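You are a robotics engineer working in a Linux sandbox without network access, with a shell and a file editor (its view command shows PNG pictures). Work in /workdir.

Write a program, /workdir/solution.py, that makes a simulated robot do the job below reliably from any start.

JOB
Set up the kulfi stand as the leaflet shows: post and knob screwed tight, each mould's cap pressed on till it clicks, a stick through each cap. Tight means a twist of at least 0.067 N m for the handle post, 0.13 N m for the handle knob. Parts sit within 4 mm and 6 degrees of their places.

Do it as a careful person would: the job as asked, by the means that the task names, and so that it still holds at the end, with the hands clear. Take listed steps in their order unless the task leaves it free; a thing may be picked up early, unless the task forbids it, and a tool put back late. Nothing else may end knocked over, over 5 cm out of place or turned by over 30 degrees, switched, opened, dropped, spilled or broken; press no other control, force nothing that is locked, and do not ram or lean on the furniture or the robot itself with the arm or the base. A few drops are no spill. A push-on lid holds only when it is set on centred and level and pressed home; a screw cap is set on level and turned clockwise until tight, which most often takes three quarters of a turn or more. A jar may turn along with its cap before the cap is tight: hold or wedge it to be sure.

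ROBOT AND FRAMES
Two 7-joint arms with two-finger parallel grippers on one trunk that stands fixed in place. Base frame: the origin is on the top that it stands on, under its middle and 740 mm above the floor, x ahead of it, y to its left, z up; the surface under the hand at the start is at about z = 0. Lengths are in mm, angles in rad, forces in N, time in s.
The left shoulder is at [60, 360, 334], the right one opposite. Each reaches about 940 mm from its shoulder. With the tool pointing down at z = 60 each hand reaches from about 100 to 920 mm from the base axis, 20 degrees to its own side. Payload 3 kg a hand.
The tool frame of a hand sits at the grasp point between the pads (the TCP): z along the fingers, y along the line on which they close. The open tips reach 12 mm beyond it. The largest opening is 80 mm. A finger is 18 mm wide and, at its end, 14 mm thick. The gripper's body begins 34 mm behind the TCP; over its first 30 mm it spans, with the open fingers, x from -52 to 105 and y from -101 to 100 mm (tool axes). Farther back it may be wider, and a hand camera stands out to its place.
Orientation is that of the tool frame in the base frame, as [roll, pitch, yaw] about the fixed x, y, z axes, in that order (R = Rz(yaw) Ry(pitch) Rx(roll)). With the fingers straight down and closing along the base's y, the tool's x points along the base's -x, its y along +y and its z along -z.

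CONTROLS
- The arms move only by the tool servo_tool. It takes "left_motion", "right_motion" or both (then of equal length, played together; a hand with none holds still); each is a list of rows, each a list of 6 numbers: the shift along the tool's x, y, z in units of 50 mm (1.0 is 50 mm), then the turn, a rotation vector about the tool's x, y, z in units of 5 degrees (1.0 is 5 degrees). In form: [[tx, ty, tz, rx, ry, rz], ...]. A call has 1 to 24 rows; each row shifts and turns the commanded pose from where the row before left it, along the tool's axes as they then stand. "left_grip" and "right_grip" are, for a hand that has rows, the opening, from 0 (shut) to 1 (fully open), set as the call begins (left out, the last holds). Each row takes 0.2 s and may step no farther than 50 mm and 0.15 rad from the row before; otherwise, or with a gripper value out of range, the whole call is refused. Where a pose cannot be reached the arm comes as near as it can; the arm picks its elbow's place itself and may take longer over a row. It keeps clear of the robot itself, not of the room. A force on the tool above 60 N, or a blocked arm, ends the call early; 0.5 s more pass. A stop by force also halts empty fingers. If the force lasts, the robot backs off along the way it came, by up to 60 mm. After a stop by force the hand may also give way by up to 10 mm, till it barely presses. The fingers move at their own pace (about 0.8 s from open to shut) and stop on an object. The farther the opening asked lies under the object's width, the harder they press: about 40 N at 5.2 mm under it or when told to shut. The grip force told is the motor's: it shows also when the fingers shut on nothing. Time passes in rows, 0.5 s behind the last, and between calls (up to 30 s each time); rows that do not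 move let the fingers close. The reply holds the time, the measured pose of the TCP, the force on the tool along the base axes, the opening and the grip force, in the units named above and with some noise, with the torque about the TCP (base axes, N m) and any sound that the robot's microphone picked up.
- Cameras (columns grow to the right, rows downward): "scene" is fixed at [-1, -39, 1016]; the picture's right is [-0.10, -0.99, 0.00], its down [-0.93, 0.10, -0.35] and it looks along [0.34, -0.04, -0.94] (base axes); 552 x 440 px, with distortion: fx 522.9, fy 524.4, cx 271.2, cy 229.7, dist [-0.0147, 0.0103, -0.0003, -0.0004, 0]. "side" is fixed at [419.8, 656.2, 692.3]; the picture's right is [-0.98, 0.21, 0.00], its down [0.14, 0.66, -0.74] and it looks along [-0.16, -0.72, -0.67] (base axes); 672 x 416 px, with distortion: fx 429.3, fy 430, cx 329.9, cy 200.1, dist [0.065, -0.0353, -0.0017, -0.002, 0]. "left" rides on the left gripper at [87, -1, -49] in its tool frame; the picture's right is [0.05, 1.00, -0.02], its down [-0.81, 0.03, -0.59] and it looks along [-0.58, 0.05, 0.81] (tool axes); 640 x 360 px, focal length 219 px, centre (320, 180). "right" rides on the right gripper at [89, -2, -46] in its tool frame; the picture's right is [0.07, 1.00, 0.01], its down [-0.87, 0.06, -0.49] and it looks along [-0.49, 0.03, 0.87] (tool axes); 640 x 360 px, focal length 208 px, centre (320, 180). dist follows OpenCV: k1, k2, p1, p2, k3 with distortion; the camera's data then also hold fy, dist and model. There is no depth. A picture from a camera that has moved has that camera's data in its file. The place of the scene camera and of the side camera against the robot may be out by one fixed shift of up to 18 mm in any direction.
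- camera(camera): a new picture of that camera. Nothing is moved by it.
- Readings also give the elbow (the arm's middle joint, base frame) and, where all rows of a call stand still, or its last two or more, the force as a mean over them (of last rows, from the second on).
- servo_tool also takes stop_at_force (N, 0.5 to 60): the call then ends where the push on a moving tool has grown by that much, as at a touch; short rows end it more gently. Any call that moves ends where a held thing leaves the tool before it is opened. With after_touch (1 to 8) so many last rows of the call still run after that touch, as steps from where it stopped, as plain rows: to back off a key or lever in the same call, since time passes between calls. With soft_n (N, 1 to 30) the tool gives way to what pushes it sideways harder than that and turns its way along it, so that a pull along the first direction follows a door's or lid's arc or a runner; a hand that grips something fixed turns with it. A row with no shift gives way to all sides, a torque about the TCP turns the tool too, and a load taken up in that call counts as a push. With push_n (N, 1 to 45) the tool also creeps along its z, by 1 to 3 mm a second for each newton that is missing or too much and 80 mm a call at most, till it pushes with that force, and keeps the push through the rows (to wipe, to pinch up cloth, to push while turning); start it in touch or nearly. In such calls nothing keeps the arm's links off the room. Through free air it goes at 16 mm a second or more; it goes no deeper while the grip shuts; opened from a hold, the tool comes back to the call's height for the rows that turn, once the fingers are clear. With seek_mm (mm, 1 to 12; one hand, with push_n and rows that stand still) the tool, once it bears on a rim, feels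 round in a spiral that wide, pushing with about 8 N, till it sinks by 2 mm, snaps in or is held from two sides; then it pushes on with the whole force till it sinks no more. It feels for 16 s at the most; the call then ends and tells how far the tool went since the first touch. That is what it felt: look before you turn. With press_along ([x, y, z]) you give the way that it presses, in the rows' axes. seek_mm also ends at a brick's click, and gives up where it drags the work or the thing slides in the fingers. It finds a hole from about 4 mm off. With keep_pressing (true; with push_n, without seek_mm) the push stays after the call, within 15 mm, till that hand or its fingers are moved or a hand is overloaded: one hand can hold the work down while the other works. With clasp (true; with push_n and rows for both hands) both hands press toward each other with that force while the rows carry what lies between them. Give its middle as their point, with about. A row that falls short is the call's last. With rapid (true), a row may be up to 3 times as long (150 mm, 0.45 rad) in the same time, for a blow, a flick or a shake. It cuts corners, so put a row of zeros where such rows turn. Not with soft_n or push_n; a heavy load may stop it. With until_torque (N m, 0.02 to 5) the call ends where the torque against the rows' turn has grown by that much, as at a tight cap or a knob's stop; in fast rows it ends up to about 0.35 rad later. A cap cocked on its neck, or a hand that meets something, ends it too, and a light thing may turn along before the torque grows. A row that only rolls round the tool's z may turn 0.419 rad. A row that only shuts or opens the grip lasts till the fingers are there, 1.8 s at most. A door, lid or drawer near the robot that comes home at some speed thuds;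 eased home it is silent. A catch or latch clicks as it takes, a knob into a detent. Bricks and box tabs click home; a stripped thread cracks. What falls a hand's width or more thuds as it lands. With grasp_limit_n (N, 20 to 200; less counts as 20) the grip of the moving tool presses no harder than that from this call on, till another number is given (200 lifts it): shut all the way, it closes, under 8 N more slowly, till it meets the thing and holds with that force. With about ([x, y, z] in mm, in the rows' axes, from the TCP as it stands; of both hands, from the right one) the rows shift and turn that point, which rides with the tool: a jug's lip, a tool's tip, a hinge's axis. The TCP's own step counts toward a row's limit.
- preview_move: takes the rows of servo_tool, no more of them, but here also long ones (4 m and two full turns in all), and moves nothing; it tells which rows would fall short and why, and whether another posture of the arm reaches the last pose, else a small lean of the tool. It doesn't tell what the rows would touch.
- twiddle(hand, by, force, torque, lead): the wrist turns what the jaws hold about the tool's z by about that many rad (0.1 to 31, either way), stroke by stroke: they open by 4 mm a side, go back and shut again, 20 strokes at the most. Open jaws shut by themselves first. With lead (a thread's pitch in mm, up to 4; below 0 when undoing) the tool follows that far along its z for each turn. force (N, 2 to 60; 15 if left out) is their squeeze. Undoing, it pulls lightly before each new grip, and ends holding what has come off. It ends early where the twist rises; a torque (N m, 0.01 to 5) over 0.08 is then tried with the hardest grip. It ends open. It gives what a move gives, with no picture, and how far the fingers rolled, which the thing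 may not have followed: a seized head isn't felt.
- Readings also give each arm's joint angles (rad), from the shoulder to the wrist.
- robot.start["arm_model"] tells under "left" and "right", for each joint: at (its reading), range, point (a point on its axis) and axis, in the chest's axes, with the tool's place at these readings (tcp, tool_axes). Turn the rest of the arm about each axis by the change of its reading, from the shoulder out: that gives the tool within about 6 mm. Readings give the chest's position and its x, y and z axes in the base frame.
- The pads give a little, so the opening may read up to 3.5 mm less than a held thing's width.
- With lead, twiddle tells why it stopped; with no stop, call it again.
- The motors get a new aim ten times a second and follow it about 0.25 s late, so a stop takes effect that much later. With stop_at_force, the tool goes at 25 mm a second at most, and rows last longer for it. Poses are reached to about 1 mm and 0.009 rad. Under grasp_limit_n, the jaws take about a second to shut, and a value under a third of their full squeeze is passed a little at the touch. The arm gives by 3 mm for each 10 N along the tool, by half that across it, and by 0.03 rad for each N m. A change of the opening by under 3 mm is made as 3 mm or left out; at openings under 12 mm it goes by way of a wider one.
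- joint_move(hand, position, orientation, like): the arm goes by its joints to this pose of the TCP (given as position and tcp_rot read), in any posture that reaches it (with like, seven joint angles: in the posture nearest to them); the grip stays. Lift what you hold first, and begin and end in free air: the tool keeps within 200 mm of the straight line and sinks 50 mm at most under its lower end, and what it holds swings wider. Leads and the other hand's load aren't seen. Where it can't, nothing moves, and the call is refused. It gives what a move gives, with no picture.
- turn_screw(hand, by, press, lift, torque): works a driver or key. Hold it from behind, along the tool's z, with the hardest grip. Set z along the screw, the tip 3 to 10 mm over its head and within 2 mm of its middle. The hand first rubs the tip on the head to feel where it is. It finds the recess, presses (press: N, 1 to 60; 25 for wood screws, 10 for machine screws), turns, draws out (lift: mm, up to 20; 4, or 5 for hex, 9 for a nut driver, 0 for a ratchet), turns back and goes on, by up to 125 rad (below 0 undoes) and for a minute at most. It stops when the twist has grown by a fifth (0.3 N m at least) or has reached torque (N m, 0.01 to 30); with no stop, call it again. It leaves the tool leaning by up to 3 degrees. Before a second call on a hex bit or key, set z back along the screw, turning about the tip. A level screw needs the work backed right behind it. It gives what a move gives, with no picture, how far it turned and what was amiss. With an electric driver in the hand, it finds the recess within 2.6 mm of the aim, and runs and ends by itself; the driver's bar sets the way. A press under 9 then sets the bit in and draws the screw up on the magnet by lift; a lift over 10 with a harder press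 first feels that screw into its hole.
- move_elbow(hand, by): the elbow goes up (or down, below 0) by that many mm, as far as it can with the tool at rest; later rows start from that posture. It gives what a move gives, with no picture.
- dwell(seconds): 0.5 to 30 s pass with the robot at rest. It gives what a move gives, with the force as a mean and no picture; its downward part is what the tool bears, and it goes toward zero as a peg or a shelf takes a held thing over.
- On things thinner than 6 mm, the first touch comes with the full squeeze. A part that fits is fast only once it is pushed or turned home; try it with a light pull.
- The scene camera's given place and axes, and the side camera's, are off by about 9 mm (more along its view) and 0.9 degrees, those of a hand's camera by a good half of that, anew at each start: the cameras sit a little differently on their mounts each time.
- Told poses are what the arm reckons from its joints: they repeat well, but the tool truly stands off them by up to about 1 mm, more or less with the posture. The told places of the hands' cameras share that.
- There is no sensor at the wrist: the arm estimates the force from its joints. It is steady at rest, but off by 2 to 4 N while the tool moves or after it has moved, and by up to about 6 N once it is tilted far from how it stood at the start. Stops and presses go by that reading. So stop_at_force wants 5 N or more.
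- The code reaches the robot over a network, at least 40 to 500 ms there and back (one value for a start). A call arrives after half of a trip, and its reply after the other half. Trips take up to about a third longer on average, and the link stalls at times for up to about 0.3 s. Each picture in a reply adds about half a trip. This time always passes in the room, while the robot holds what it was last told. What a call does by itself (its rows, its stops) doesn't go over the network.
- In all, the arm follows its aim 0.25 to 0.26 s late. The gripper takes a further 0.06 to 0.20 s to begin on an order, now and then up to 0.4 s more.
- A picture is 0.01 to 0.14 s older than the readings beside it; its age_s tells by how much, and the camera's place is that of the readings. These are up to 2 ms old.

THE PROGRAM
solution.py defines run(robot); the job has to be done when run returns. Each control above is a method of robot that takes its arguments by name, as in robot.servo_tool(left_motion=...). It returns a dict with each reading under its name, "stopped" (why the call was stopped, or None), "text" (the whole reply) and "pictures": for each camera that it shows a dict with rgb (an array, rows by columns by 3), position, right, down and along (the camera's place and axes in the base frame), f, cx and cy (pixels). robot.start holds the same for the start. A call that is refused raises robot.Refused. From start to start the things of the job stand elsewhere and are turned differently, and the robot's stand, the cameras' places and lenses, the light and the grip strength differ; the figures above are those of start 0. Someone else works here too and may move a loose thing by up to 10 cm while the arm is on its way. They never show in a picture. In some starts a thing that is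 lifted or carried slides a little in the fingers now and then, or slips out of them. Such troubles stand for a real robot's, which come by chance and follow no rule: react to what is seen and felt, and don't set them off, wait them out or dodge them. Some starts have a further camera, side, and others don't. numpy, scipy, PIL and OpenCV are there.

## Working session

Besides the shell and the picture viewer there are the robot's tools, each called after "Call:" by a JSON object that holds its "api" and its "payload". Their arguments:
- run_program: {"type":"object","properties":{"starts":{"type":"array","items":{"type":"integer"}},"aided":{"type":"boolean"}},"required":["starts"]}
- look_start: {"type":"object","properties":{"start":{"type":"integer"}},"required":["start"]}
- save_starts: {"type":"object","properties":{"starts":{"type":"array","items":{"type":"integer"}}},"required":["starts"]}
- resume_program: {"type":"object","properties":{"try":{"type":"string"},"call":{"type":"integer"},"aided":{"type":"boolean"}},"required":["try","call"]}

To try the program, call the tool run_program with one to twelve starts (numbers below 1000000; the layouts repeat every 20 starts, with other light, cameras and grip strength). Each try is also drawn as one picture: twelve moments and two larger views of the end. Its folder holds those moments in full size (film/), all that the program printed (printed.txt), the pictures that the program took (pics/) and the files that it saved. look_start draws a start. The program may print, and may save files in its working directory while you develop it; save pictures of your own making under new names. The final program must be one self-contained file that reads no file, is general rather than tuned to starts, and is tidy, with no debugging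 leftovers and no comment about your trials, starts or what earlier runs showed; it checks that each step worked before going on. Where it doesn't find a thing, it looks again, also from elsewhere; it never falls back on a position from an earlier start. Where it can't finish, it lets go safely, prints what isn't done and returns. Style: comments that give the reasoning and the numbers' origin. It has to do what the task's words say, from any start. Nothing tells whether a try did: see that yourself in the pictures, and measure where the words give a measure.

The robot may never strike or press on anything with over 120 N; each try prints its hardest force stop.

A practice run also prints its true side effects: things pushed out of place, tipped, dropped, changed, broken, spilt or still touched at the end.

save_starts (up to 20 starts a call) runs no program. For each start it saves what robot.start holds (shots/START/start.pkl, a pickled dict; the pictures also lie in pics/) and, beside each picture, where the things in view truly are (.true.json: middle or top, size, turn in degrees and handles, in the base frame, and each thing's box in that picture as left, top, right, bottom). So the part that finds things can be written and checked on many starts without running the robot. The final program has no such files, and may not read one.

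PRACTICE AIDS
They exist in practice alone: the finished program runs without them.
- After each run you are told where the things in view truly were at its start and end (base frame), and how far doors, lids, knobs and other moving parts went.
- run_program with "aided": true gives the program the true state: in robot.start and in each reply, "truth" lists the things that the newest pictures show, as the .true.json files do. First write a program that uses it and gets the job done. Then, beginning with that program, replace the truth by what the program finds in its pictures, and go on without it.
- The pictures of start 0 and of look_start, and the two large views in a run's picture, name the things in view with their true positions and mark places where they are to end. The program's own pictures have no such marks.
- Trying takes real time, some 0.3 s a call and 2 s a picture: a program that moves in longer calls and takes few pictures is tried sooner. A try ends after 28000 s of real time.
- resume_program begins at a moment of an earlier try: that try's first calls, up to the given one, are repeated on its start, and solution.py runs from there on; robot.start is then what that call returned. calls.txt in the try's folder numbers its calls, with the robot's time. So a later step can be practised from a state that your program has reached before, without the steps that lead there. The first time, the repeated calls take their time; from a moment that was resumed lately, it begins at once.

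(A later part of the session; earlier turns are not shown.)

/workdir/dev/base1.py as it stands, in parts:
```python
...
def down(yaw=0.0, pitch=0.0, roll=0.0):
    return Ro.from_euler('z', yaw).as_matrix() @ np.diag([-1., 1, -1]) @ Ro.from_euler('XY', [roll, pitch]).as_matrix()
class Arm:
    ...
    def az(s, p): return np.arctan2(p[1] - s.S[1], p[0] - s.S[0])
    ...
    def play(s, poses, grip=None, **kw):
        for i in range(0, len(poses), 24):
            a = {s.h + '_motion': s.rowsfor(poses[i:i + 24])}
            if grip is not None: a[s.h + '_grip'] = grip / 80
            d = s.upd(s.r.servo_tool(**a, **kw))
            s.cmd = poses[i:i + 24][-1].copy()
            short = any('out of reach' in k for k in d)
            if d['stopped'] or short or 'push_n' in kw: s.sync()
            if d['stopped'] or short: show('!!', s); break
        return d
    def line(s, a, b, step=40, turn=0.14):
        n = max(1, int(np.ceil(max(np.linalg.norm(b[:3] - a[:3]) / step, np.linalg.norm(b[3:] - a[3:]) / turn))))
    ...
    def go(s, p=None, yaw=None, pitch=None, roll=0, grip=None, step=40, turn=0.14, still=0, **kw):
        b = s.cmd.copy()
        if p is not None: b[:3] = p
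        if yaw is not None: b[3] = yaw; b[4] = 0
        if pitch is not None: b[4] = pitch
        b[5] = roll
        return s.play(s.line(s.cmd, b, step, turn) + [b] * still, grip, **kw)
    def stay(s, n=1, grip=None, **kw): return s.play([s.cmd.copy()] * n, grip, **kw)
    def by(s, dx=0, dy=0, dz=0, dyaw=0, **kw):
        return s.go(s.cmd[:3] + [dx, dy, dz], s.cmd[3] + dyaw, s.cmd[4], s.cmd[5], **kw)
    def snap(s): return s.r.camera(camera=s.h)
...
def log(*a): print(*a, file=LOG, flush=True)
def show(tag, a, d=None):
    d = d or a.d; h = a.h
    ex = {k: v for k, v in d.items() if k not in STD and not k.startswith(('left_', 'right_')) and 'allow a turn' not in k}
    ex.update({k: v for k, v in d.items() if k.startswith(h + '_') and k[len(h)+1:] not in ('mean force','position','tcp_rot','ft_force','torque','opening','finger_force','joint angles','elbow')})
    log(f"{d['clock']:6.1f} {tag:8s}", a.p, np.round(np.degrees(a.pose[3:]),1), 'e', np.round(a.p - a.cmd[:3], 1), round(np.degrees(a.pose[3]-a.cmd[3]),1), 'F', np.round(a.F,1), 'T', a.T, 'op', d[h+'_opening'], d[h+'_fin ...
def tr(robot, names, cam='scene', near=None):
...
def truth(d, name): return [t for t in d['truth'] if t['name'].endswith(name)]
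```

```bash
cd /workdir; D=$(ls -d runs/* | tail -1); ls $D; cat $D/log.txt | sed 's/  */ /g' | cut -c1-260
```

```text
calls.txt
film
film.png
log.txt
pics
printed.txt
solution.py
 3.1 go [329.7 43.5 250.6] [ 0.1 -0.2 0.1] e [-0.3 0.5 0.6] 0.1 F [ 0.5 2.2 -1.4] T [-0.22 0.04 0. ] op 39.9 0.0 
 4.8 go [246.2 43.1 150.7] [-0. -0. -0.] e [-0.8 0.1 0.7] -0.0 F [-2.4 -0.1 0.6] T [ 0.11 -0.28 0.11] op 39.9 0.0 
 6.6 at [246.1 43.1 68.4] [-0. -0. -0.] e [-0.9 0.1 0.4] -0.0 F [-1.2 0.4 -0.6] T [-0.03 -0.03 0.14] op 39.9 0.0 
 7.9 grip [246.1 43.2 68.5] [-0. -0. -0.] e [-0.9 0.2 0.5] -0.0 F [-1.2 0.2 -0.5] T [-0.02 -0.04 0.15] op 17.1 32.4 
 14.2 above [ 284.5 -159.7 136.7] [30.5 0. -0.2] e [-0.5 0.3 0.7] -0.3 F [-1.9 -0.4 1.6] T [ 0.07 -0.15 0.03] op 17.1 32.2 
 16.7 !! [ 284.3 -159.9 124.2] [30.5 -0.1 -0.1] e [0. 0. 0.] 0.0 F [-1.6 0.5 1.9] T [-0.04 -0.27 0.05] op 17.1 32.0 stopped in row 8 (left hand): the force on the tool changed by as much as was asked; the commanded pose now lies on the row's line, as far along
 16.7 down [ 284.3 -159.9 124.2] [30.5 -0.1 -0.1] e [0. 0. 0.] 0.0 F [-1.6 0.5 1.9] T [-0.04 -0.27 0.05] op 17.1 32.0 stopped in row 8 (left hand): the force on the tool changed by as much as was asked; the commanded pose now lies on the row's line, as far alo
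 TRUTH handle post [285.0, -160.0, 104.0] yaw 44.0 tilt 0 [59.0, 150.0] 
 18.0 grip [ 284.5 -160.1 124.2] [31. -0.1 -0.2] e [-0.5 -0.1 0. ] 0.2 F [-3.5 1.9 1.3] T [-0.08 -0.17 0.05] op 17.1 32.0 
 22.0 !! [ 285.1 -159.5 124. ] [-46.4 0.1 0.1] e [0. 0. 0.] 0.0 F [-1.1 1.7 -1.5] T [-0.18 -0.11 0.09] op 17.1 31.9 stopped in row 11 (left hand): the torque grew by the amount asked; the commanded pose is now the measured one {'stopped in row 11 (left hand)':
 22.0 turn [ 285.1 -159.5 124. ] [-46.4 0.1 0.1] e [0. 0. 0.] 0.0 F [-1.1 1.7 -1.5] T [-0.18 -0.11 0.09] op 17.1 31.9 stopped in row 11 (left hand): the torque grew by the amount asked; the commanded pose is now the measured one {'stopped in row 11 (left hand)
 TRUTH kulfi stand [286.0, -161.0, 30.0] yaw -96.0 tilt 0 [-6.0, 66.0] 
 TRUTH handle post [286.0, -161.0, 104.0] yaw -33.0 tilt 0 [58.0, 150.0] 
 23.5 rest [ 285.1 -159.5 124. ] [-46.3 0.1 0.1] e [0. 0. 0.] 0.1 F [-1. 1.5 -1.3] T [-0.18 -0.11 0.11] op 17.1 32.1 
 25.7 open [ 285.1 -159.5 123.9] [-46.3 0.1 0.1] e [ 0. 0. -0.1] 0.1 F [-0.9 1.8 -1.3] T [-0.21 -0.09 0.1 ] op 32.1 0.0 
 28.7 grip [ 285.3 -159.6 123.8] [31. 0.2 0.2] e [0.3 0.4 0.4] 0.2 F [0.8 0.5 0.8] T [-0.13 -0.11 -0.02] op 16.8 31.5 
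 29.8 !! [ 285.3 -159.5 123.7] [22.4 0.2 0.2] e [0. 0. 0.] 0.0 F [-0.5 -0.5 0. ] T [-0.03 -0.1 0.1 ] op 16.8 31.8 stopped in row 3 (left hand): the torque grew by the amount asked; the commanded pose is now the measured one {'stopped in row 3 (left hand)': 'th
 29.8 turn [ 285.3 -159.5 123.7] [22.4 0.2 0.2] e [0. 0. 0.] 0.0 F [-0.5 -0.5 0. ] T [-0.03 -0.1 0.1 ] op 16.8 31.8 stopped in row 3 (left hand): the torque grew by the amount asked; the commanded pose is now the measured one {'stopped in row 3 (left hand)': '
 TRUTH kulfi stand [285.0, -160.0, 30.0] yaw -96.0 tilt 0 [-6.0, 66.0] 
 TRUTH handle post [285.0, -160.0, 104.0] yaw -41.0 tilt 0 [58.0, 150.0] 
 31.4 rest [ 285.3 -159.5 123.7] [22.3 0.2 0.1] e [0. 0. 0.] -0.1 F [-0.7 -0.3 0. ] T [ 0.01 -0.12 0.08] op 16.8 31.5 
 33.7 open [ 285.3 -159.5 123.7] [22.3 0.2 0.1] e [0. 0. 0.] -0.1 F [-0.7 -0. -0.2] T [ 0. -0.17 0.08] op 31.8 0.1 
 35.6 grip [ 285.1 -160.6 122.9] [30.6 0. 0. ] e [ 0.1 -0.6 0.3] -0.2 F [-2. 2.4 1.8] T [-0.16 -0.24 0.03] op 17.1 32.5 
 43.9 !! [ 285.5 -160.2 122.3] [-171. 0.2 0.1] e [0. 0. 0.] 0.0 F [-0.7 -0.5 -1.2] T [ 0.06 -0.11 0.06] op 17.1 31.5 stopped in row 3 (left hand): the torque grew by the amount asked; the commanded pose is now the measured one {'stopped in row 3 (left hand)': 
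 43.9 turn [ 285.5 -160.2 122.3] [-171. 0.2 0.1] e [0. 0. 0.] 0.0 F [-0.7 -0.5 -1.2] T [ 0.06 -0.11 0.06] op 17.1 31.5 stopped in row 3 (left hand): the torque grew by the amount asked; the commanded pose is now the measured one {'stopped in row 3 (left hand)'
 TRUTH kulfi stand [285.0, -161.0, 30.0] yaw -97.0 tilt 0 [-6.0, 66.0] 
 TRUTH handle post [285.0, -161.0, 104.0] yaw 118.0 tilt 0 [58.0, 149.0] 
 45.4 rest [ 285.5 -160.2 122.3] [-171. 0.2 0.1] e [0. 0. 0.] 0.0 F [-1. -0.6 -1.1] T [ 0.07 -0.15 0.06] op 17.1 32.2 
 47.6 open [ 285.5 -160.2 122.3] [-171. 0.2 0.1] e [0. 0. 0.] 0.0 F [-1.2 -0.7 -1.2] T [ 0.07 -0.14 0.06] op 32.1 0.2 
 51.3 grip [ 285.1 -160. 122.1] [30.9 -0.1 0.1] e [0.1 0. 0.3] 0.1 F [-1.4 -0.1 0.5] T [ 0.15 -0.22 -0.06] op 17.1 32.3 
 52.5 !! [ 285.1 -160.1 122.1] [21.6 -0.1 0.1] e [0. 0. 0.] 0.0 F [-0.1 1.4 -0.1] T [-0.08 -0.03 -0.1 ] op 17.1 32.0 stopped in row 3 (left hand): the torque grew by the amount asked; the commanded pose is now the measured one {'stopped in row 3 (left hand)': 
 52.5 turn [ 285.1 -160.1 122.1] [21.6 -0.1 0.1] e [0. 0. 0.] 0.0 F [-0.1 1.4 -0.1] T [-0.08 -0.03 -0.1 ] op 17.1 32.0 stopped in row 3 (left hand): the torque grew by the amount asked; the commanded pose is now the measured one {'stopped in row 3 (left hand)'
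 TRUTH kulfi stand [284.0, -161.0, 30.0] yaw -97.0 tilt 0 [-6.0, 66.0] 
 TRUTH handle post [284.0, -161.0, 104.0] yaw 108.0 tilt 0 [58.0, 149.0] 
 54.0 rest [ 285.1 -160.1 122.1] [21.6 0. 0.1] e [0. 0. 0.] 0.0 F [-0.4 1.3 0. ] T [-0.08 -0.05 -0.11] op 17.1 32.1 
 56.2 open [ 285.1 -160. 122. ] [21.6 0. 0. ] e [ 0. 0.1 -0.1] 0.0 F [-0.5 1.4 -0.1] T [-0.09 -0.06 -0.11] op 32.1 0.0 
 58.2 grip [ 285.4 -159.9 121.8] [30.6 0. -0. ] e [0.4 0.1 0.8] -0.2 F [0.7 1. 1.8] T [-0.01 0.11 0.14] op 16.8 32.4 
 66.7 turn [ 285.3 -159.3 121.2] [-238.4 0. 0.1] e [0.3 0.7 1. ] 0.1 F [-0.7 -0.9 0. ] T [ 0.17 -0.02 0.11] op 16.8 31.7 
 TRUTH kulfi stand [285.0, -160.0, 30.0] yaw -97.0 tilt 0 [-6.0, 66.0] 
 TRUTH handle post [285.0, -160.0, 103.0] yaw -160.0 tilt 0 [57.0, 149.0] 
 68.3 rest [ 285.3 -159.3 121.2] [-238.3 0. 0.1] e [0.3 0.7 1. ] 0.2 F [-0.4 -0.8 -0.1] T [ 0.15 -0.03 0.1 ] op 16.8 31.9 
 70.4 open [ 285.3 -159.3 121.2] [-238.3 0. 0.1] e [0.3 0.7 1. ] 0.2 F [-0.8 -1.2 -0.1] T [ 0.15 -0.05 0.12] op 31.8 0.1 
 75.0 grip [ 285.5 -159.5 121.6] [30.9 0.2 0.1] e [0.5 0.5 1.4] 0.1 F [-0.4 -1. -1.6] T [ 0.14 -0.19 0.06] op 16.8 32.3 
 84.0 turn [ 285.1 -159.3 120.7] [-238.5 0.1 0.1] e [0.1 0.7 1.3] -0.0 F [-0.7 0.9 1.6] T [-0.11 0.02 -0.03] op 16.8 32.1 
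 TRUTH kulfi stand [285.0, -160.0, 30.0] yaw -97.0 tilt 0 [-6.0, 66.0] 
 TRUTH handle post [285.0, -160.0, 102.0] yaw -69.0 tilt 0 [56.0, 148.0] 
 85.4 rest [ 285.1 -159.4 120.7] [-238.4 0. 0.1] e [0.1 0.6 1.3] 0.1 F [-0.6 1.1 1.7] T [-0.1 -0.01 -0.04] op 16.8 32.0 
 87.6 open [ 285.1 -159.4 120.6] [-238.4 0. 0.1] e [0.1 0.6 1.2] 0.1 F [-0.4 1. 1.7] T [-0.11 -0.02 -0.03] op 31.8 0.0 
 92.1 grip [ 285.7 -159.8 121.3] [30.8 -0.1 -0.2] e [0.7 0.2 1.9] 0.0 F [-1.3 1.2 -0.1] T [-0.04 -0.19 0.03] op 16.8 32.1 
 98.1 !! [ 285.5 -159.8 120.9] [-135.7 0.1 -0. ] e [0. 0. 0.] 0.0 F [-0.3 1.1 -2.8] T [-0.04 -0.04 0.13] op 16.8 31.9 stopped in row 22 (left hand): the torque grew by the amount asked; the commanded pose is now the measured one {'stopped in row 22 (left hand)
 98.1 turn [ 285.5 -159.8 120.9] [-135.7 0.1 -0. ] e [0. 0. 0.] 0.0 F [-0.3 1.1 -2.8] T [-0.04 -0.04 0.13] op 16.8 31.9 stopped in row 22 (left hand): the torque grew by the amount asked; the commanded pose is now the measured one {'stopped in row 22 (left han
 TRUTH kulfi stand [285.0, -160.0, 30.0] yaw -97.0 tilt 0 [-6.0, 66.0] 
 TRUTH handle post [285.0, -160.0, 101.0] yaw 125.0 tilt 0 [56.0, 147.0] 
 99.6 rest [ 285.5 -159.8 120.9] [-135.7 0.1 -0. ] e [0. 0. 0.] 0.0 F [-0.3 1.1 -3. ] T [-0.06 -0.01 0.13] op 16.8 32.1 
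 102.0 open [ 285.2 -159.8 120.6] [-135.7 0.1 -0. ] e [-0.3 0. -0.3] 0.0 F [-0.4 0.9 -3.1] T [-0.07 -0.01 0.13] op 31.8 0.0 
 105.4 grip [ 285.8 -159.8 119.9] [30.7 0.1 0.2] e [0.8 0.2 1.3] -0.1 F [-1.4 0.6 2.2] T [ 0.06 -0.14 -0.04] op 17.1 31.7 
 106.5 !! [ 285.7 -159.7 119.9] [24.3 0.1 0.2] e [0. 0. 0.] 0.0 F [ 0.1 -0.4 -1.6] T [-0.03 0.02 0.07] op 17.1 31.7 stopped in row 3 (left hand): the torque grew by the amount asked; the commanded pose is now the measured one {'stopped in row 3 (left hand)': '
 106.5 turn [ 285.7 -159.7 119.9] [24.3 0.1 0.2] e [0. 0. 0.] 0.0 F [ 0.1 -0.4 -1.6] T [-0.03 0.02 0.07] op 17.1 31.7 stopped in row 3 (left hand): the torque grew by the amount asked; the commanded pose is now the measured one {'stopped in row 3 (left hand)':
 TRUTH kulfi stand [285.0, -160.0, 30.0] yaw -97.0 tilt 0 [-6.0, 66.0] 
 TRUTH handle post [285.0, -160.0, 101.0] yaw 119.0 tilt 0 [56.0, 147.0] 
 108.0 rest [ 285.7 -159.7 119.9] [24.2 0.1 0.2] e [0. 0. 0.] -0.1 F [ 0. -0.2 -1.3] T [-0.01 0.01 0.05] op 17.1 31.5 
 110.2 open [ 285.7 -159.7 119.9] [24.1 0.1 0.2] e [0. 0. 0.] -0.2 F [-0.4 -0.2 -1.4] T [-0.02 0.01 0.07] op 32.1 0.2 
```

```bash
cd /workdir && python3 - <<'EOF'
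s=open('dev/base1.py').read()
s=s.replace("""and 'allow a turn' not in k}""","""and 'allow a turn' not in k and not k.startswith('stopped')}""")
s=s.replace("d['stopped'] or '', ex or ''","(d['stopped'] or '')[:75], ex or ''")
s=s.replace("if d['stopped'] or short: show('!!', s); break","""if d['stopped'] or short:
                if short or not kw: show('!!', s)
                break""")
open('dev/base1.py','w').write(s)
EOF
cat > dev/lg <<'EOF'
#!/bin/bash
D=$(ls -d /workdir/runs/* | tail -1); echo $D $(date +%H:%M); cat $D/log.txt | sed 's/  */ /g; s/\[ /[/g; s/ \]/]/g' | cut -c1-${1:-260}; cat $D/printed.txt | tail -5
EOF
chmod +x dev/lg
cat dev/base1.py > solution.py; cat >> solution.py <<'EOF'
def run(robot):
    L, R = Arm(robot, 'left'), Arm(robot, 'right')
    S = np.array([285., -160]); az = L.az(S)
    def yaws():
        d = robot.camera(camera='left'); return [truth(d, n)[0]['yaw'] for n in ('stand', 'post')]
    def cycle(dy, **kw):
        L.stay(grip=0); L.stay(2); t0 = L.T[2]
        if kw: L.stay(8, **kw)
        d = L.by(dyaw=-dy, turn=0.03, still=2, **kw); t1 = L.T[2]; show('turned', L)
        L.stay(2); t1 = L.T[2]
        L.stay(grip=30); L.stay(2); t2 = L.T[2]
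        log('   T', t0, t1, t2, yaws())
    for i in range(4): cycle(0.5)
    L.go(None, az + 1.7, turn=0.4)
    for i in range(4): cycle(0.3)
    for i in range(2): cycle(0.15, push_n=15)
    for i in range(2): cycle(0.3, push_n=25)
EOF
```

```text
(no output)
```

Call:
{"api": "resume_program", "payload": {"try": "006_start3", "call": 69, "aided": true}}

```text
start 3: the program ran to its end; ended at 236 s after 89 calls; force stops 0; side effects: the hand isn't clear of kulfi post; picture: runs/007_start3/film.png
truly, at the start (base frame, mm): kulfi stand middle [285.0, -160.0, 30.0], turned -96.0 degrees; kulfi mould middle [337.0, 195.0, 48.0], turned 80.0 degrees; kulfi stick middle [445.0, -333.0, 72.0], turned 84.0 degrees; kulfi mould middle [386.0, 109.0, 48.0], turned -118.0 degrees; kulfi stick middle [440.0, -376.0, 72.0], turned 84.0 degrees; kulfi mould middle [366.0, -22.0, 48.0], turned -111.0 degrees; kulfi stick middle [436.0, -418.0, 72.0], turned 84.0 degrees; kulfi mould middle [407.0, 182.0, 48.0], turned 136.0 degrees; kulfi stick middle [432.0, -460.0, 72.0], turned 84.0 degrees; kulfi mould middle [470.0, 65.0, 48.0], turned 132.0 degrees; kulfi stick middle [428.0, -503.0, 72.0], turned 84.0 degrees; kulfi mould middle [451.0, -133.0, 39.0], turned -150.0 degrees; kulfi stick middle [423.0, -545.0, 72.0], turned 84.0 degrees; handle post middle [247.0, 43.0, 49.0], turned 14.0 degrees; handle knob middle [287.0, 156.0, 16.0], turned 76.0 degrees; kulfi mould cap middle [234.0, -362.0, 12.0], turned -10.0 degrees
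truly, at the end (base frame, mm): kulfi stand middle [287.0, -165.0, 30.0], turned -97.0 degrees; kulfi stick middle [445.0, -333.0, 72.0], turned 84.0 degrees; kulfi mould middle [386.0, 109.0, 48.0], turned -118.0 degrees; kulfi stick middle [440.0, -376.0, 72.0], turned 84.0 degrees; kulfi mould middle [366.0, -22.0, 48.0], turned -111.0 degrees; kulfi stick middle [436.0, -418.0, 72.0], turned 84.0 degrees; kulfi stick middle [432.0, -460.0, 72.0], turned 84.0 degrees; kulfi mould middle [470.0, 65.0, 48.0], turned 132.0 degrees; kulfi stick middle [428.0, -503.0, 72.0], turned 84.0 degrees; kulfi mould middle [451.0, -133.0, 39.0], turned -150.0 degrees; kulfi stick middle [423.0, -545.0, 72.0], turned 84.0 degrees; handle post middle [287.0, -165.0, 101.0], turned -117.0 degrees; handle knob middle [287.0, 156.0, 16.0], turned 76.0 degrees; kulfi mould cap middle [234.0, -362.0, 12.0], turned -10.0 degrees; kulfi mould cap middle [193.0, -601.0, 4.0], turned -93.0 degrees; kulfi mould cap middle [226.0, -448.0, 12.0], turned -67.0 degrees
```

```bash
/workdir/dev/lg
```

```text
/workdir/runs/007_start3 05:04
 117.9 turned [285.8 -159.9 119.6] [1.8 0.1 0.2] e [-0.1 -0.2 -0.1] -0.3 F [-1. 1.4 -1.8] T [-0.19 -0.07 0.09] op 17.1 31.9 
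 T 0.02 0.1 0.08 [-97.0, 90.0]
 128.8 turned [285.7 -160. 119.5] [-26.9 0.2 0.1] e [-0.2 -0.3 -0.2] -0.4 F [-1.8 1. 1.5] T [-0.09 -0.19 0.01] op 17.1 32.1 
 T 0.1 0.02 0.01 [-97.0, 61.0]
 139.8 turned [285.6 -160.1 119.4] [-55.3 0.2 0.1] e [-0.3 -0.4 -0.3] -0.1 F [-0.7 -0.7 0.] T [0. -0.04 0.06] op 17.1 31.5 
 T 0.04 0.07 0.08 [-97.0, 32.0]
 150.8 turned [285.6 -160.1 119.8] [-84.2 0.4 0.3] e [-0.3 -0.4 0.1] -0.4 F [-0.4 -0.5 -0.8] T [0.05 -0.11 0.05] op 17.1 32.3 
 T 0.09 0.05 0.04 [-97.0, 3.0]
 161.4 turned [285.9 -159.2 119.9] [13.2 0.3 -0.2] e [0. 0.5 0.2] -0.4 F [-2.3 1.2 -1.9] T [-0.14 -0.28 0.03] op 16.8 32.2 
 T -0.09 0.03 0.03 [-97.0, -14.0]
 170.1 turned [285.9 -159.5 119.8] [-4.1 0.3 -0.1] e [0. 0.2 0.1] -0.5 F [-0.6 0.2 -0.4] T [0. 0.01 0.1] op 16.8 31.9 
 T 0.05 0.08 0.09 [-97.0, -31.0]
 179.0 turned [285.9 -159.7 119.8] [-21.3 0.3 -0.1] e [0. 0. 0.1] -0.5 F [-1.7 -0.8 -0.5] T [0. -0.13 0.04] op 16.8 32.4 
 T 0.09 0.06 0.05 [-97.0, -48.0]
 187.9 turned [285.8 -159.9 119.8] [-38.5 0.4 0.] e [-0.1 -0.2 0.1] -0.5 F [-2.9 -0.4 0.1] T [0.04 -0.21 0.03] op 16.8 31.9 
 T 0.07 0.03 0.03 [-97.0, -66.0]
 198.4 turned [285.9 -160.8 119.8] [-47. 0. 0.1] e [0. 0. 0.] 0.0 F [-2.1 3.9 14.8] T [-0.1 -0.08 -0.02] op 16.8 32.0 
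 T 0.04 -0.02 0.02 [-97.0, -74.0]
 209.1 turned [286.4 -161.9 119.3] [-55.8 -0.2 0.2] e [0. 0. 0.] 0.0 F [-2.9 1.6 15.6] T [0.1 -0.27 0.02] op 16.8 31.8 
 T 0.0 0.03 0.04 [-97.0, -83.0]
 220.9 turned [286.9 -163.6 119.3] [-72.6 -0.2 0.2] e [0. 0. 0.] 0.0 F [-4.9 6.2 24.8] T [0.21 -0.2 -0.02] op 16.8 32.2 
 T 0.04 -0.02 0.05 [-97.0, -100.0]
 232.5 turned [287.3 -165.7 119.] [-90. -0.2 0.1] e [0. 0. 0.] 0.0 F [-4.8 4.7 24.8] T [-0.19 -0.17 0.11] op 16.8 32.1 
 T 0.04 0.11 0.11 [-97.0, -117.0]
```

```bash
cd /workdir && cat dev/base1.py > solution.py; cat >> solution.py <<'EOF'
def run(robot):
    L, R = Arm(robot, 'left'), Arm(robot, 'right')
    S = np.array([285., -160]); az = L.az(S)
    def yaws():
        d = robot.camera(camera='left'); return [truth(d, n)[0]['yaw'] for n in ('stand', 'post')], truth(d, 'stand')[0]['centre'], truth(d, 'post')[0]['foot_top_z']
    def cycle(dy, press=0, turn=0.03):
        L.stay(grip=0); 
        if press: L.by(dz=-press, step=2)
        d = L.by(dyaw=-dy, turn=turn, still=2); show('turned', L)
        L.stay(2); t1 = L.T[2]
        L.stay(grip=30); L.stay(2); t2 = L.T[2]
        if press: L.by(dz=press)
        log('   T', t1, t2, yaws())
        return t1 - t2
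    L.go([*S, 119.5], az + 1.7, turn=0.4)
    cycle(4.7, turn=0.3)
    L.go([*S, 119], az + 1.7, turn=0.4)
    cycle(3.5, turn=0.3)
    L.go([*S, 119], az + 1.7, turn=0.4)
    for i in range(12):
        if cycle(0.3) > 0.045: break
    L.go([*S, 119], az + 1.7, turn=0.4)
    for i in range(2): cycle(0.15)
    L.stay(grip=0); L.by(dz=-8, step=2, still=2); show('press', L)
    for i in range(14):
        L.by(dyaw=-0.05, turn=0.025, still=2); show('t', L); log('     ', yaws())
EOF
```

```text
(no output)
```

Call:
{"api": "resume_program", "payload": {"try": "006_start3", "call": 69, "aided": true}}

```text
start 3: the program ran to its end; ended at 229 s after 94 calls; force stops 0; side effects: kulfi post is still touched; picture: runs/008_start3/film.png
truly, at the start (base frame, mm): kulfi stand middle [285.0, -160.0, 30.0], turned -96.0 degrees; kulfi mould middle [337.0, 195.0, 48.0], turned 80.0 degrees; kulfi stick middle [445.0, -333.0, 72.0], turned 84.0 degrees; kulfi mould middle [386.0, 109.0, 48.0], turned -118.0 degrees; kulfi stick middle [440.0, -376.0, 72.0], turned 84.0 degrees; kulfi mould middle [366.0, -22.0, 48.0], turned -111.0 degrees; kulfi stick middle [436.0, -418.0, 72.0], turned 84.0 degrees; kulfi mould middle [407.0, 182.0, 48.0], turned 136.0 degrees; kulfi stick middle [432.0, -460.0, 72.0], turned 84.0 degrees; kulfi mould middle [470.0, 65.0, 48.0], turned 132.0 degrees; kulfi stick middle [428.0, -503.0, 72.0], turned 84.0 degrees; kulfi mould middle [451.0, -133.0, 39.0], turned -150.0 degrees; kulfi stick middle [423.0, -545.0, 72.0], turned 84.0 degrees; handle post middle [247.0, 43.0, 49.0], turned 14.0 degrees; handle knob middle [287.0, 156.0, 16.0], turned 76.0 degrees; kulfi mould cap middle [234.0, -362.0, 12.0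], turned -10.0 degrees
truly, at the end (base frame, mm): kulfi stand middle [285.0, -162.0, 30.0], turned -103.0 degrees; kulfi stick middle [445.0, -333.0, 72.0], turned 84.0 degrees; kulfi stick middle [440.0, -376.0, 72.0], turned 84.0 degrees; kulfi mould middle [366.0, -22.0, 48.0], turned -111.0 degrees; kulfi stick middle [436.0, -418.0, 72.0], turned 84.0 degrees; kulfi stick middle [432.0, -460.0, 72.0], turned 84.0 degrees; kulfi mould middle [470.0, 65.0, 48.0], turned 132.0 degrees; kulfi stick middle [428.0, -503.0, 72.0], turned 84.0 degrees; kulfi mould middle [451.0, -133.0, 39.0], turned -150.0 degrees; kulfi stick middle [423.0, -545.0, 72.0], turned 84.0 degrees; handle post middle [285.0, -162.0, 100.0], turned -113.0 degrees; kulfi mould cap middle [234.0, -362.0, 12.0], turned -10.0 degrees; kulfi mould cap middle [193.0, -601.0, 4.0], turned -93.0 degrees; kulfi mould cap middle [226.0, -448.0, 12.0], turned -67.0 degrees; kulfi mould cap middle [333.0, -332.0, 12.0], turned 84.0 degrees; kulfi mould cap middle [327.0, -529.0, 12.0], turned -58.0 degrees
```

```bash
/workdir/dev/lg
```

```text
/workdir/runs/008_start3 05:06
 118.3 turned [284.4 -159.6 118.9] [-238.5 0. 0.] e [-0.6 0.4 -0.6] -0.0 F [-2.4 2.1 -1.7] T [-0.2 -0.21 0.03] op 17.1 32.3 
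 T 0.01 0.07 ([-97.0, -151.0], [284.0, -159.0, 30.0], [55.0, 146.0])
 132.6 turned [284.4 -159.5 119.3] [-170. 0.1 -0.1] e [-0.6 0.5 0.3] -0.2 F [-1.6 -0.9 -0.5] T [0.07 -0.16 0.02] op 17.1 32.0 
 T 0.01 0.02 ([-97.0, 9.0], [284.0, -160.0, 30.0], [54.0, 146.0])
 143.8 turned [284.9 -160. 119.9] [13.4 -0. -0.3] e [-0.1 0. 0.9] -0.2 F [-0.6 1.5 -0.] T [-0.31 -0.07 0.07] op 17.1 32.5 
 T 0.08 0.07 ([-97.0, -9.0], [284.0, -161.0, 30.0], [54.0, 146.0])
 151.6 turned [284.9 -160.1 119.8] [-3.7 -0. -0.2] e [-0.1 -0.1 0.8] -0.1 F [-0.8 0.2 1.2] T [-0.07 -0.16 -0.06] op 17.1 32.1 
 T -0.04 -0.06 ([-97.0, -26.0], [284.0, -161.0, 30.0], [54.0, 146.0])
 159.2 turned [284.9 -160.3 119.7] [-20.9 0.1 -0.2] e [-0.1 -0.3 0.7] -0.1 F [-2. -1.2 -1.7] T [0.04 -0.2 0.12] op 17.1 32.1 
 T 0.15 0.13 ([-97.0, -43.0], [284.0, -161.0, 30.0], [54.0, 146.0])
 166.8 turned [284.8 -160.5 119.6] [-38.2 0.1 -0.1] e [-0.2 -0.5 0.6] -0.2 F [-2.2 0.9 -0.7] T [-0.13 -0.2 0.06] op 17.1 31.8 
 T 0.09 0.07 ([-97.0, -61.0], [284.0, -161.0, 30.0], [54.0, 146.0])
 174.6 turned [284.7 -160.3 119.6] [-55.2 0.1 -0.1] e [-0.3 -0.3 0.6] -0.1 F [-2.5 1.5 -0.5] T [-0.17 -0.2 -0.08] op 17.1 32.3 
 T -0.08 -0.09 ([-97.0, -78.0], [284.0, -160.0, 30.0], [54.0, 146.0])
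 182.8 turned [284.6 -160.1 119.5] [-72.2 0.1 0.] e [-0.4 -0.1 0.5] 0.1 F [-1.5 1. 0.1] T [-0.16 -0.19 0.07] op 16.8 32.0 
 T 0.08 0.03 ([-97.0, -96.0], [284.0, -160.0, 30.0], [54.0, 146.0])
 191.7 turned [284.4 -159.7 119.3] [22. -0.1 -0.2] e [-0.6 0.3 0.3] -0.2 F [-1.8 0.5 0.4] T [0.01 -0.14 0.09] op 17.1 31.9 
 T 0.05 0.05 ([-97.0, -104.0], [284.0, -160.0, 30.0], [54.0, 146.0])
 198.5 turned [284.7 -159.6 119.2] [13.7 -0.1 -0.2] e [-0.3 0.4 0.2] 0.1 F [-1.5 1.1 0.2] T [-0.23 -0.13 0.15] op 17.1 31.6 
 T 0.1 0.02 ([-102.0, -112.0], [284.0, -160.0, 30.0], [54.0, 146.0])
 205.0 press [285. -160.7 119.1] [13.6 -0.2 -0.] e [0. -0.7 8.1] 0.0 F [-3.2 5.6 14.6] T [-0.14 -0.05 0.09] op 17.1 32.5 
 206.6 t [285.1 -160.8 119.] [10.9 -0.1 0.3] e [0.1 -0.8 8.] 0.2 F [-3.9 2.4 14.2] T [-0.01 -0.1 0.19] op 17.1 31.7 
 ([-102.0, -112.0], [285.0, -161.0, 30.0], [54.0, 146.0])
 208.3 t [285.2 -160.9 118.9] [8.4 -0.1 0.3] e [0.2 -0.9 7.9] 0.5 F [-3.2 2.8 13.9] T [-0.11 -0.01 0.2] op 16.8 31.6 
 ([-102.0, -112.0], [285.0, -161.0, 30.0], [54.0, 146.0])
 210.1 t [285.3 -160.9 118.7] [5. -0.2 -0.] e [0.3 -0.9 7.7] 0.0 F [-3.2 4.5 14.6] T [0.02 0.01 -0.02] op 16.8 32.3 
 ([-102.0, -113.0], [285.0, -161.0, 30.0], [54.0, 145.0])
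 211.8 t [285.7 -161.3 118.7] [2.6 -0.1 0.] e [0.7 -1.3 7.7] 0.5 F [-1.1 4.4 13.9] T [-0.21 0.01 0.31] op 16.8 31.7 
 ([-103.0, -113.0], [285.0, -162.0, 30.0], [54.0, 146.0])
 213.6 t [285.7 -161.2 118.5] [-0.2 -0.1 0.2] e [0.7 -1.2 7.5] 0.5 F [-0.6 0.4 13.9] T [0.12 -0.03 0.41] op 16.8 31.8 
 ([-103.0, -113.0], [285.0, -162.0, 30.0], [54.0, 146.0])
 215.3 t [285.7 -161.3 118.4] [-2.8 -0.3 0.2] e [0.7 -1.3 7.4] 0.8 F [-1.8 0.2 13.2] T [0.07 -0.24 0.45] op 17.1 31.7 
 ([-103.0, -113.0], [285.0, -162.0, 30.0], [54.0, 146.0])
 217.0 t [285.6 -161.3 118.2] [-6.2 -0.2 0.2] e [0.6 -1.3 7.2] 0.3 F [-0.5 -0.8 10.4] T [0.07 -0.17 0.27] op 17.1 31.9 
 ([-103.0, -113.0], [285.0, -162.0, 30.0], [54.0, 146.0])
 218.7 t [285.5 -161.3 118.] [-9.2 -0.2 0.1] e [0.5 -1.3 7.] 0.1 F [-2.6 1. 11.4] T [0.06 -0.15 0.2] op 17.1 32.1 
 ([-103.0, -113.0], [285.0, -162.0, 30.0], [54.0, 146.0])
 220.6 t [285.5 -161.3 117.9] [-11.7 -0.3 0.1] e [0.5 -1.3 6.9] 0.4 F [-0.8 -0.5 9.] T [0.14 -0.14 0.19] op 16.8 31.7 
 ([-103.0, -113.0], [285.0, -162.0, 30.0], [54.0, 146.0])
 222.3 t [285.5 -161.4 117.7] [-14.4 -0.2 0.1] e [0.5 -1.4 6.7] 0.6 F [-1.4 0.6 12.] T [0.04 -0.01 0.37] op 16.8 31.7 
 ([-103.0, -113.0], [285.0, -162.0, 30.0], [54.0, 146.0])
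 224.0 t [285.5 -161.4 117.6] [-17.4 -0.2 0.1] e [0.5 -1.4 6.6] 0.5 F [0.2 0.6 10.6] T [0.02 -0.12 0.38] op 16.8 32.6 
 ([-103.0, -113.0], [285.0, -162.0, 30.0], [54.0, 146.0])
 225.7 t [285.6 -161.4 117.5] [-20.2 -0.3 0.1] e [0.6 -1.4 6.5] 0.6 F [-0.4 0.6 10.] T [0.03 -0.15 0.36] op 17.1 32.0 
 ([-103.0, -113.0], [285.0, -162.0, 30.0], [54.0, 146.0])
 227.4 t [285.7 -161.4 117.5] [-23. -0.1 0.1] e [0.7 -1.4 6.5] 0.6 F [-1.6 -0.1 11.9] T [-0.06 -0.17 0.31] op 17.1 32.3 
 ([-103.0, -113.0], [285.0, -162.0, 30.0], [54.0, 146.0])
 229.1 t [285.6 -161.4 117.3] [-26.2 -0.2 0.2] e [0.6 -1.4 6.3] 0.3 F [2. -0.1 10.7] T [0. 0.16 0.31] op 17.1 32.0 
 ([-103.0, -113.0], [285.0, -162.0, 30.0], [54.0, 146.0])
```

```bash
cd /workdir && tail -2 runs/008_start3/calls.txt; cat dev/base1.py > solution.py; cat >> solution.py <<'EOF'
def run(robot):
    L, R = Arm(robot, 'left'), Arm(robot, 'right')
    S = np.array([285.4, -161.6]); az = L.az(S)
    def yaws():
        d = robot.camera(camera='left'); return [truth(d, n)[0]['yaw'] for n in ('stand', 'post', 'knob')], truth(d, 'stand')[0]['centre'], truth(d, 'knob')[0]['foot_top_z']
    L.cmd[2] -= 6.3
    L.by(dz=6.3); L.stay(grip=50); show('open', L)
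    L.by(dz=90); L.go([287, 156, 210], 0.3); L.go([287, 156, 110], still=1); L.snap()
    L.go([287, 156, 22], step=20, still=1); show('at', L); L.snap()
    L.stay(grip=0); show('grip', L); L.snap()
    L.go([287, 156, 200], step=20); L.go([*S, 200], az + 1.7, still=1); L.go([*S, 169], step=15, still=2); show('above', L); L.snap()
    L.go([*S, 150], step=2, stop_at_force=8); show('down', L); log(yaws())
    z = L.p[2]
    for k in range(8):
        L.stay(grip=0); show('grip', L)
        L.go([*S, z - 6], step=3)
        d = L.go([*S, z - 6.8], az + 1.7 - 4.7, turn=0.2, until_torque=0.3); show('turn', L)
        log(yaws())
        if d['stopped']: break
        z -= 0.8
        L.go([*S, z], step=5)
        L.stay(grip=46)
        L.go(None, az + 1.7, turn=0.4)
    L.go([*S, z], step=5); L.stay(grip=46); L.go(None, az + 1.0, turn=0.4)
    L.stay(grip=0); L.go([*S, z - 14], step=3, still=2); show('press', L)
    for i in range(8):
        L.by(dyaw=-0.03, turn=0.025, still=2); show('t', L); log('     ', yaws())
    L.go([*S, z], step=5); L.stay(grip=46); L.by(dz=50); show('end', L); log(yaws())
EOF
```

```text
162 229.1 s servo_tool
163 229.3 s camera
```

Call:
{"api": "resume_program", "payload": {"try": "008_start3", "call": 163, "aided": true}}

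```text
start 3: the program crashed; ended at 372 s after 79 calls; force stops 0; side effects: kulfi post is still touched; picture: runs/009_start3/film.png
truly, at the start (base frame, mm): kulfi stand middle [285.0, -160.0, 30.0], turned -96.0 degrees; kulfi mould middle [337.0, 195.0, 48.0], turned 80.0 degrees; kulfi stick middle [445.0, -333.0, 72.0], turned 84.0 degrees; kulfi mould middle [386.0, 109.0, 48.0], turned -118.0 degrees; kulfi stick middle [440.0, -376.0, 72.0], turned 84.0 degrees; kulfi mould middle [366.0, -22.0, 48.0], turned -111.0 degrees; kulfi stick middle [436.0, -418.0, 72.0], turned 84.0 degrees; kulfi mould middle [407.0, 182.0, 48.0], turned 136.0 degrees; kulfi stick middle [432.0, -460.0, 72.0], turned 84.0 degrees; kulfi mould middle [470.0, 65.0, 48.0], turned 132.0 degrees; kulfi stick middle [428.0, -503.0, 72.0], turned 84.0 degrees; kulfi mould middle [451.0, -133.0, 39.0], turned -150.0 degrees; kulfi stick middle [423.0, -545.0, 72.0], turned 84.0 degrees; handle post middle [247.0, 43.0, 49.0], turned 14.0 degrees; handle knob middle [287.0, 156.0, 16.0], turned 76.0 degrees; kulfi mould cap middle [234.0, -362.0, 12.0], turned -10.0 degrees
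truly, at the end (base frame, mm): kulfi stand middle [286.0, -163.0, 30.0], turned -104.0 degrees; kulfi stick middle [445.0, -333.0, 72.0], turned 84.0 degrees; kulfi mould middle [386.0, 110.0, 48.0], turned -118.0 degrees; kulfi stick middle [440.0, -376.0, 72.0], turned 84.0 degrees; kulfi mould middle [366.0, -22.0, 48.0], turned -111.0 degrees; kulfi stick middle [436.0, -418.0, 72.0], turned 84.0 degrees; kulfi stick middle [432.0, -460.0, 72.0], turned 84.0 degrees; kulfi mould middle [470.0, 65.0, 48.0], turned 132.0 degrees; kulfi stick middle [428.0, -503.0, 72.0], turned 84.0 degrees; kulfi mould middle [451.0, -133.0, 39.0], turned -150.0 degrees; kulfi stick middle [423.0, -545.0, 72.0], turned 84.0 degrees; handle post middle [286.0, -163.0, 100.0], turned -114.0 degrees; kulfi mould cap middle [234.0, -362.0, 12.0], turned -10.0 degrees; kulfi mould cap middle [193.0, -601.0, 4.0], turned -93.0 degrees; kulfi mould cap middle [226.0, -448.0, 12.0], turned -67.0 degrees; kulfi mould cap middle [333.0, -332.0, 12.0], turned 84.0 degrees
Traceback (most recent call last):
  File "solution.py", line 99, in run
    L.by(dyaw=-0.03, turn=0.025, still=2); show('t', L); log('     ', yaws())
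                                                                      ~~~~^^
  File "solution.py", line 77, in yaws
    d = robot.camera(camera='left'); return [truth(d, n)[0]['yaw'] for n in ('stand', 'post', 'knob')], truth(d, 'stand')[0]['centre'], truth(d, 'knob')[0]['foot_top_z']
                                             ~~~~~~~~~~~^^^
IndexError: list index out of range
```

```bash
/workdir/dev/lg
```

```text
/workdir/runs/009_start3 05:10
 231.5 open [284.5 -160.2 118.3] [-26.7 0. -0.3] e [-1.1 1.3 1.1] -0.5 F [0.4 -0.7 -0.7] T [-0.03 0.06 0.03] op 50.1 0.1 
 238.8 at [298.1 158.2 45.1] [19.1 -3.3 -0.] e [11.1 2.2 23.1] 1.9 F [-13.3 -10.8 36.3] T [1.27 -1.98 -0.19] op 50.1 0.0 
 240.6 grip [297.7 156.3 44.2] [18.4 -3.2 -0.3] e [10.7 0.3 22.2] 1.2 F [-9.8 -8.4 37.] T [1.24 -1.9 -0.05] op 0.0 23.3 
 247.7 above [284.6 -160.5 170.3] [30.3 -0.1 -0.5] e [-0.8 1.1 1.3] -0.5 F [-1.6 1.6 0.6] T [-0.19 -0.09 0.09] op 0.0 23.3 
 250.7 down [284.9 -160.7 157.4] [30.3 -0.1 -0.5] e [0. 0. 0.] 0.0 F [-2.5 0. 0.3] T [0. -0.19 0.09] op 0.0 22.9 stopped in row 10 (left hand): the force on the tool changed by as much as 
([-104.0, -114.0, 76.0], [284.0, -160.0, 30.0], [3.0, 29.0])
 251.7 grip [285. -160.6 157.5] [30.3 -0.1 -0.5] e [0.1 0.1 0.1] 0.0 F [-2.6 -0.2 -0.4] T [-0.03 -0.18 0.08] op 0.0 23.2 
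 261.0 turn [284.2 -162.8 157.4] [-238.4 0.1 0.] e [-1.2 -1.2 6.8] 0.1 F [-3. 2.7 15.4] T [-0.04 -0.22 0.07] op 0.0 23.4 
([-104.0, -114.0, 76.0], [285.0, -161.0, 30.0], [3.0, 29.0])
 268.1 grip [285.6 -161.4 157.5] [30.8 -0.2 0.2] e [0.2 0.2 0.9] 0.0 F [-1.8 0.9 0.2] T [-0.03 -0.3 0.] op 0.0 21.3 
 275.1 turn [284.1 -162.4 157.5] [-238.4 0.4 -0.] e [-1.3 -0.8 7.7] 0.1 F [-4.1 2.4 13.4] T [0.23 -0.14 0.1] op 0.0 21.0 
([-104.0, -114.0, 76.0], [285.0, -162.0, 30.0], [3.0, 29.0])
 282.2 grip [285.6 -161.3 157.4] [31. 0.2 0.1] e [0.2 0.3 1.6] 0.3 F [-0.3 -0.9 -0.5] T [0.07 -0.06 0.03] op 0.0 25.3 
 288.8 turn [283.8 -161.9 157.5] [-238.2 0.5 -0.] e [-1.6 -0.3 8.5] 0.3 F [-5.6 2.2 12.7] T [-0.02 -0.32 0.02] op 0.0 25.3 
([-104.0, -114.0, 76.0], [286.0, -162.0, 30.0], [3.0, 29.0])
 295.9 grip [285.2 -161.6 157.5] [31. -0.2 0.1] e [-0.2 0. 2.5] 0.2 F [-1. 1.8 -1.3] T [-0.13 -0.02 0.03] op 0.0 24.7 
 303.6 turn [284.2 -162.4 157.3] [-238.4 0.1 0.2] e [-1.2 -0.8 9.1] 0.1 F [-5.3 3.1 14.3] T [0.03 -0.11 0.01] op 0.0 25.4 
([-104.0, -114.0, 76.0], [286.0, -162.0, 30.0], [3.0, 29.0])
 310.6 grip [285.5 -161.4 157.5] [31. 0.2 0.1] e [0.1 0.2 3.3] 0.2 F [-0.3 2.1 0.3] T [-0.15 0.05 0.] op 0.0 19.3 
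 317.1 turn [284.4 -162.3 157.4] [-238.6 0.2 -0.1] e [-1. -0.7 10.] -0.1 F [-6.2 2.2 14.3] T [0.08 -0.42 0.11] op 0.0 19.1 
([-104.0, -114.0, 76.0], [286.0, -162.0, 30.0], [3.0, 29.0])
 324.0 grip [285.7 -161. 157.6] [31.1 0.2 0.1] e [0.3 0.6 4.2] 0.3 F [-1. -0.5 -1.8] T [-0.03 -0.04 0.09] op 0.0 24.7 
 330.6 turn [284.3 -162.5 157.5] [-238.3 0.5 0.1] e [-1.1 -0.9 10.9] 0.2 F [-4.1 1. 12.9] T [-0.02 -0.08 0.] op 0.0 24.8 
([-104.0, -114.0, 76.0], [286.0, -162.0, 30.0], [3.0, 29.0])
 337.5 grip [285.5 -161.5 157.3] [31.1 -0.1 -0.] e [0.1 0.1 4.7] 0.3 F [-0.7 0.7 -0.1] T [-0.03 -0.09 0.02] op 0.0 24.8 
 344.0 turn [284.1 -162.4 157.6] [-238.4 0.4 0.] e [-1.3 -0.8 11.8] 0.1 F [-3. 3.6 13.7] T [0.09 -0.02 -0.05] op 0.0 24.9 
([-104.0, -114.0, 76.0], [286.0, -162.0, 30.0], [3.0, 29.0])
 351.9 grip [285.7 -161. 157.6] [31.1 0.2 -0.] e [0.3 0.6 5.8] 0.3 F [0.8 1.4 0.3] T [-0.07 0.28 0.07] op 0.0 23.9 
 358.6 turn [284.3 -162.4 157.6] [-238.4 0.5 0.] e [-1.1 -0.8 12.6] 0.1 F [-3.3 2.7 14.2] T [-0.07 -0.13 -0.05] op 0.0 24.3 
([-104.0, -114.0, 76.0], [286.0, -162.0, 30.0], [3.0, 29.0])
 370.6 press [286.2 -162.8 157.] [-9.3 -0.3 0.3] e [0.8 -1.2 20.] 0.0 F [-4. 10.1 31.4] T [-0.1 -0.06 0.07] op 0.0 23.8 
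 372.1 t [286.2 -163. 157.] [-11. -0.5 0.3] e [0.8 -1.4 20.] 0.1 F [-5.2 10.5 33.2] T [-0.03 -0.07 0.01] op 0.0 23.9 
                                                                      ~~~~^^
  File "solution.py", line 77, in yaws
    d = robot.camera(camera='left'); return [truth(d, n)[0]['yaw'] for n in ('stand', 'post', 'knob')], truth(d, 'stand')[0]['centre'], truth(d, 'knob')[0]['foot_top_z']
                                             ~~~~~~~~~~~^^^
IndexError: list index out of range
```

```bash
cd /workdir && cat dev/base1.py > solution.py; cat >> solution.py <<'EOF'
def run(robot):
    L, R = Arm(robot, 'left'), Arm(robot, 'right')
    L.cmd[2] -= 6.3
    L.by(dz=6.3); L.stay(grip=80); L.by(dz=60); L.go([330, 0, 260], 0, still=1)
    R.go([330, -230, 180], 1.57, -0.9, still=1); show('R', R)
    for yaw, g in ((0, 80), (-1.57, 80), (-1.57, 10), (-3.14, 10)):
        L.go(None, yaw, grip=g, still=4); show('L', L); R.snap()
    R.go([400, -520, 300], 0); L.go(None, 0, grip=80)
    for x, y in [(-56, 0), (-46, 0), (-36, 0), (-30, 0), (-24, 0), (-18, 0), (-46, 40), (-46, -40), (-36, 40), (-36, -40), (-28, 80), (-28, -80), (0, 0), (24, 0), (34, 0), (50, 0), (70, 0), (85, 0), (100, 0), (112, 0), (85, 22), (85, -22), (0, 66), (0, 76), (0, 90), (0, 100), (0, 108)]:
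        d = L.snap(); t = (truth(d, 'post') or truth(robot.camera(camera='scene'), 'stand'))[0]; S = np.array(t['centre'][:2]); top = 146
        yaw = 0 if x >= 0 else -3.14
        p = S - (down(yaw) @ [x, y, 0])[:2]
        L.go([*p, 175], yaw, still=1)
        d = L.go([*p, 80], step=10, stop_at_force=6)
        log(x, y, 'contact at', round(top - L.p[2], 1) if d['stopped'] else 'none up to 66', L.F, S)
        L.go([*p, 175])
EOF
```

```text
(no output)
```

Call:
{"api": "resume_program", "payload": {"try": "008_start3", "call": 163, "aided": true}}

```text
start 3: the program ran to its end; ended at 346 s after 123 calls; force stops 0; side effects: none; picture: runs/010_start3/film.png
truly, at the start (base frame, mm): kulfi stand middle [285.0, -160.0, 30.0], turned -96.0 degrees; kulfi mould middle [337.0, 195.0, 48.0], turned 80.0 degrees; kulfi stick middle [445.0, -333.0, 72.0], turned 84.0 degrees; kulfi mould middle [386.0, 109.0, 48.0], turned -118.0 degrees; kulfi stick middle [440.0, -376.0, 72.0], turned 84.0 degrees; kulfi mould middle [366.0, -22.0, 48.0], turned -111.0 degrees; kulfi stick middle [436.0, -418.0, 72.0], turned 84.0 degrees; kulfi mould middle [407.0, 182.0, 48.0], turned 136.0 degrees; kulfi stick middle [432.0, -460.0, 72.0], turned 84.0 degrees; kulfi mould middle [470.0, 65.0, 48.0], turned 132.0 degrees; kulfi stick middle [428.0, -503.0, 72.0], turned 84.0 degrees; kulfi mould middle [451.0, -133.0, 39.0], turned -150.0 degrees; kulfi stick middle [423.0, -545.0, 72.0], turned 84.0 degrees; handle post middle [247.0, 43.0, 49.0], turned 14.0 degrees; handle knob middle [287.0, 156.0, 16.0], turned 76.0 degrees; kulfi mould cap middle [234.0, -362.0, 12.0], turned -10.0 degrees
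truly, at the end (base frame, mm): kulfi stand middle [284.0, -160.0, 30.0], turned -104.0 degrees; kulfi mould middle [337.0, 195.0, 48.0], turned 80.0 degrees; kulfi stick middle [445.0, -333.0, 72.0], turned 84.0 degrees; kulfi mould middle [386.0, 109.0, 48.0], turned -118.0 degrees; kulfi stick middle [440.0, -376.0, 72.0], turned 84.0 degrees; kulfi mould middle [366.0, -22.0, 48.0], turned -111.0 degrees; kulfi stick middle [436.0, -418.0, 72.0], turned 84.0 degrees; kulfi mould middle [407.0, 182.0, 48.0], turned 136.0 degrees; kulfi stick middle [432.0, -460.0, 72.0], turned 84.0 degrees; kulfi mould middle [470.0, 65.0, 48.0], turned 132.0 degrees; kulfi stick middle [428.0, -503.0, 72.0], turned 84.0 degrees; kulfi mould middle [451.0, -133.0, 39.0], turned -150.0 degrees; kulfi stick middle [423.0, -545.0, 72.0], turned 84.0 degrees; handle post middle [284.0, -160.0, 100.0], turned -114.0 degrees; handle knob middle [287.0, 156.0, 16.0], turned 76.0 degrees; kulfi mould cap middle [234.0, -362.0, 12.0], turned -10.0 degrees
```

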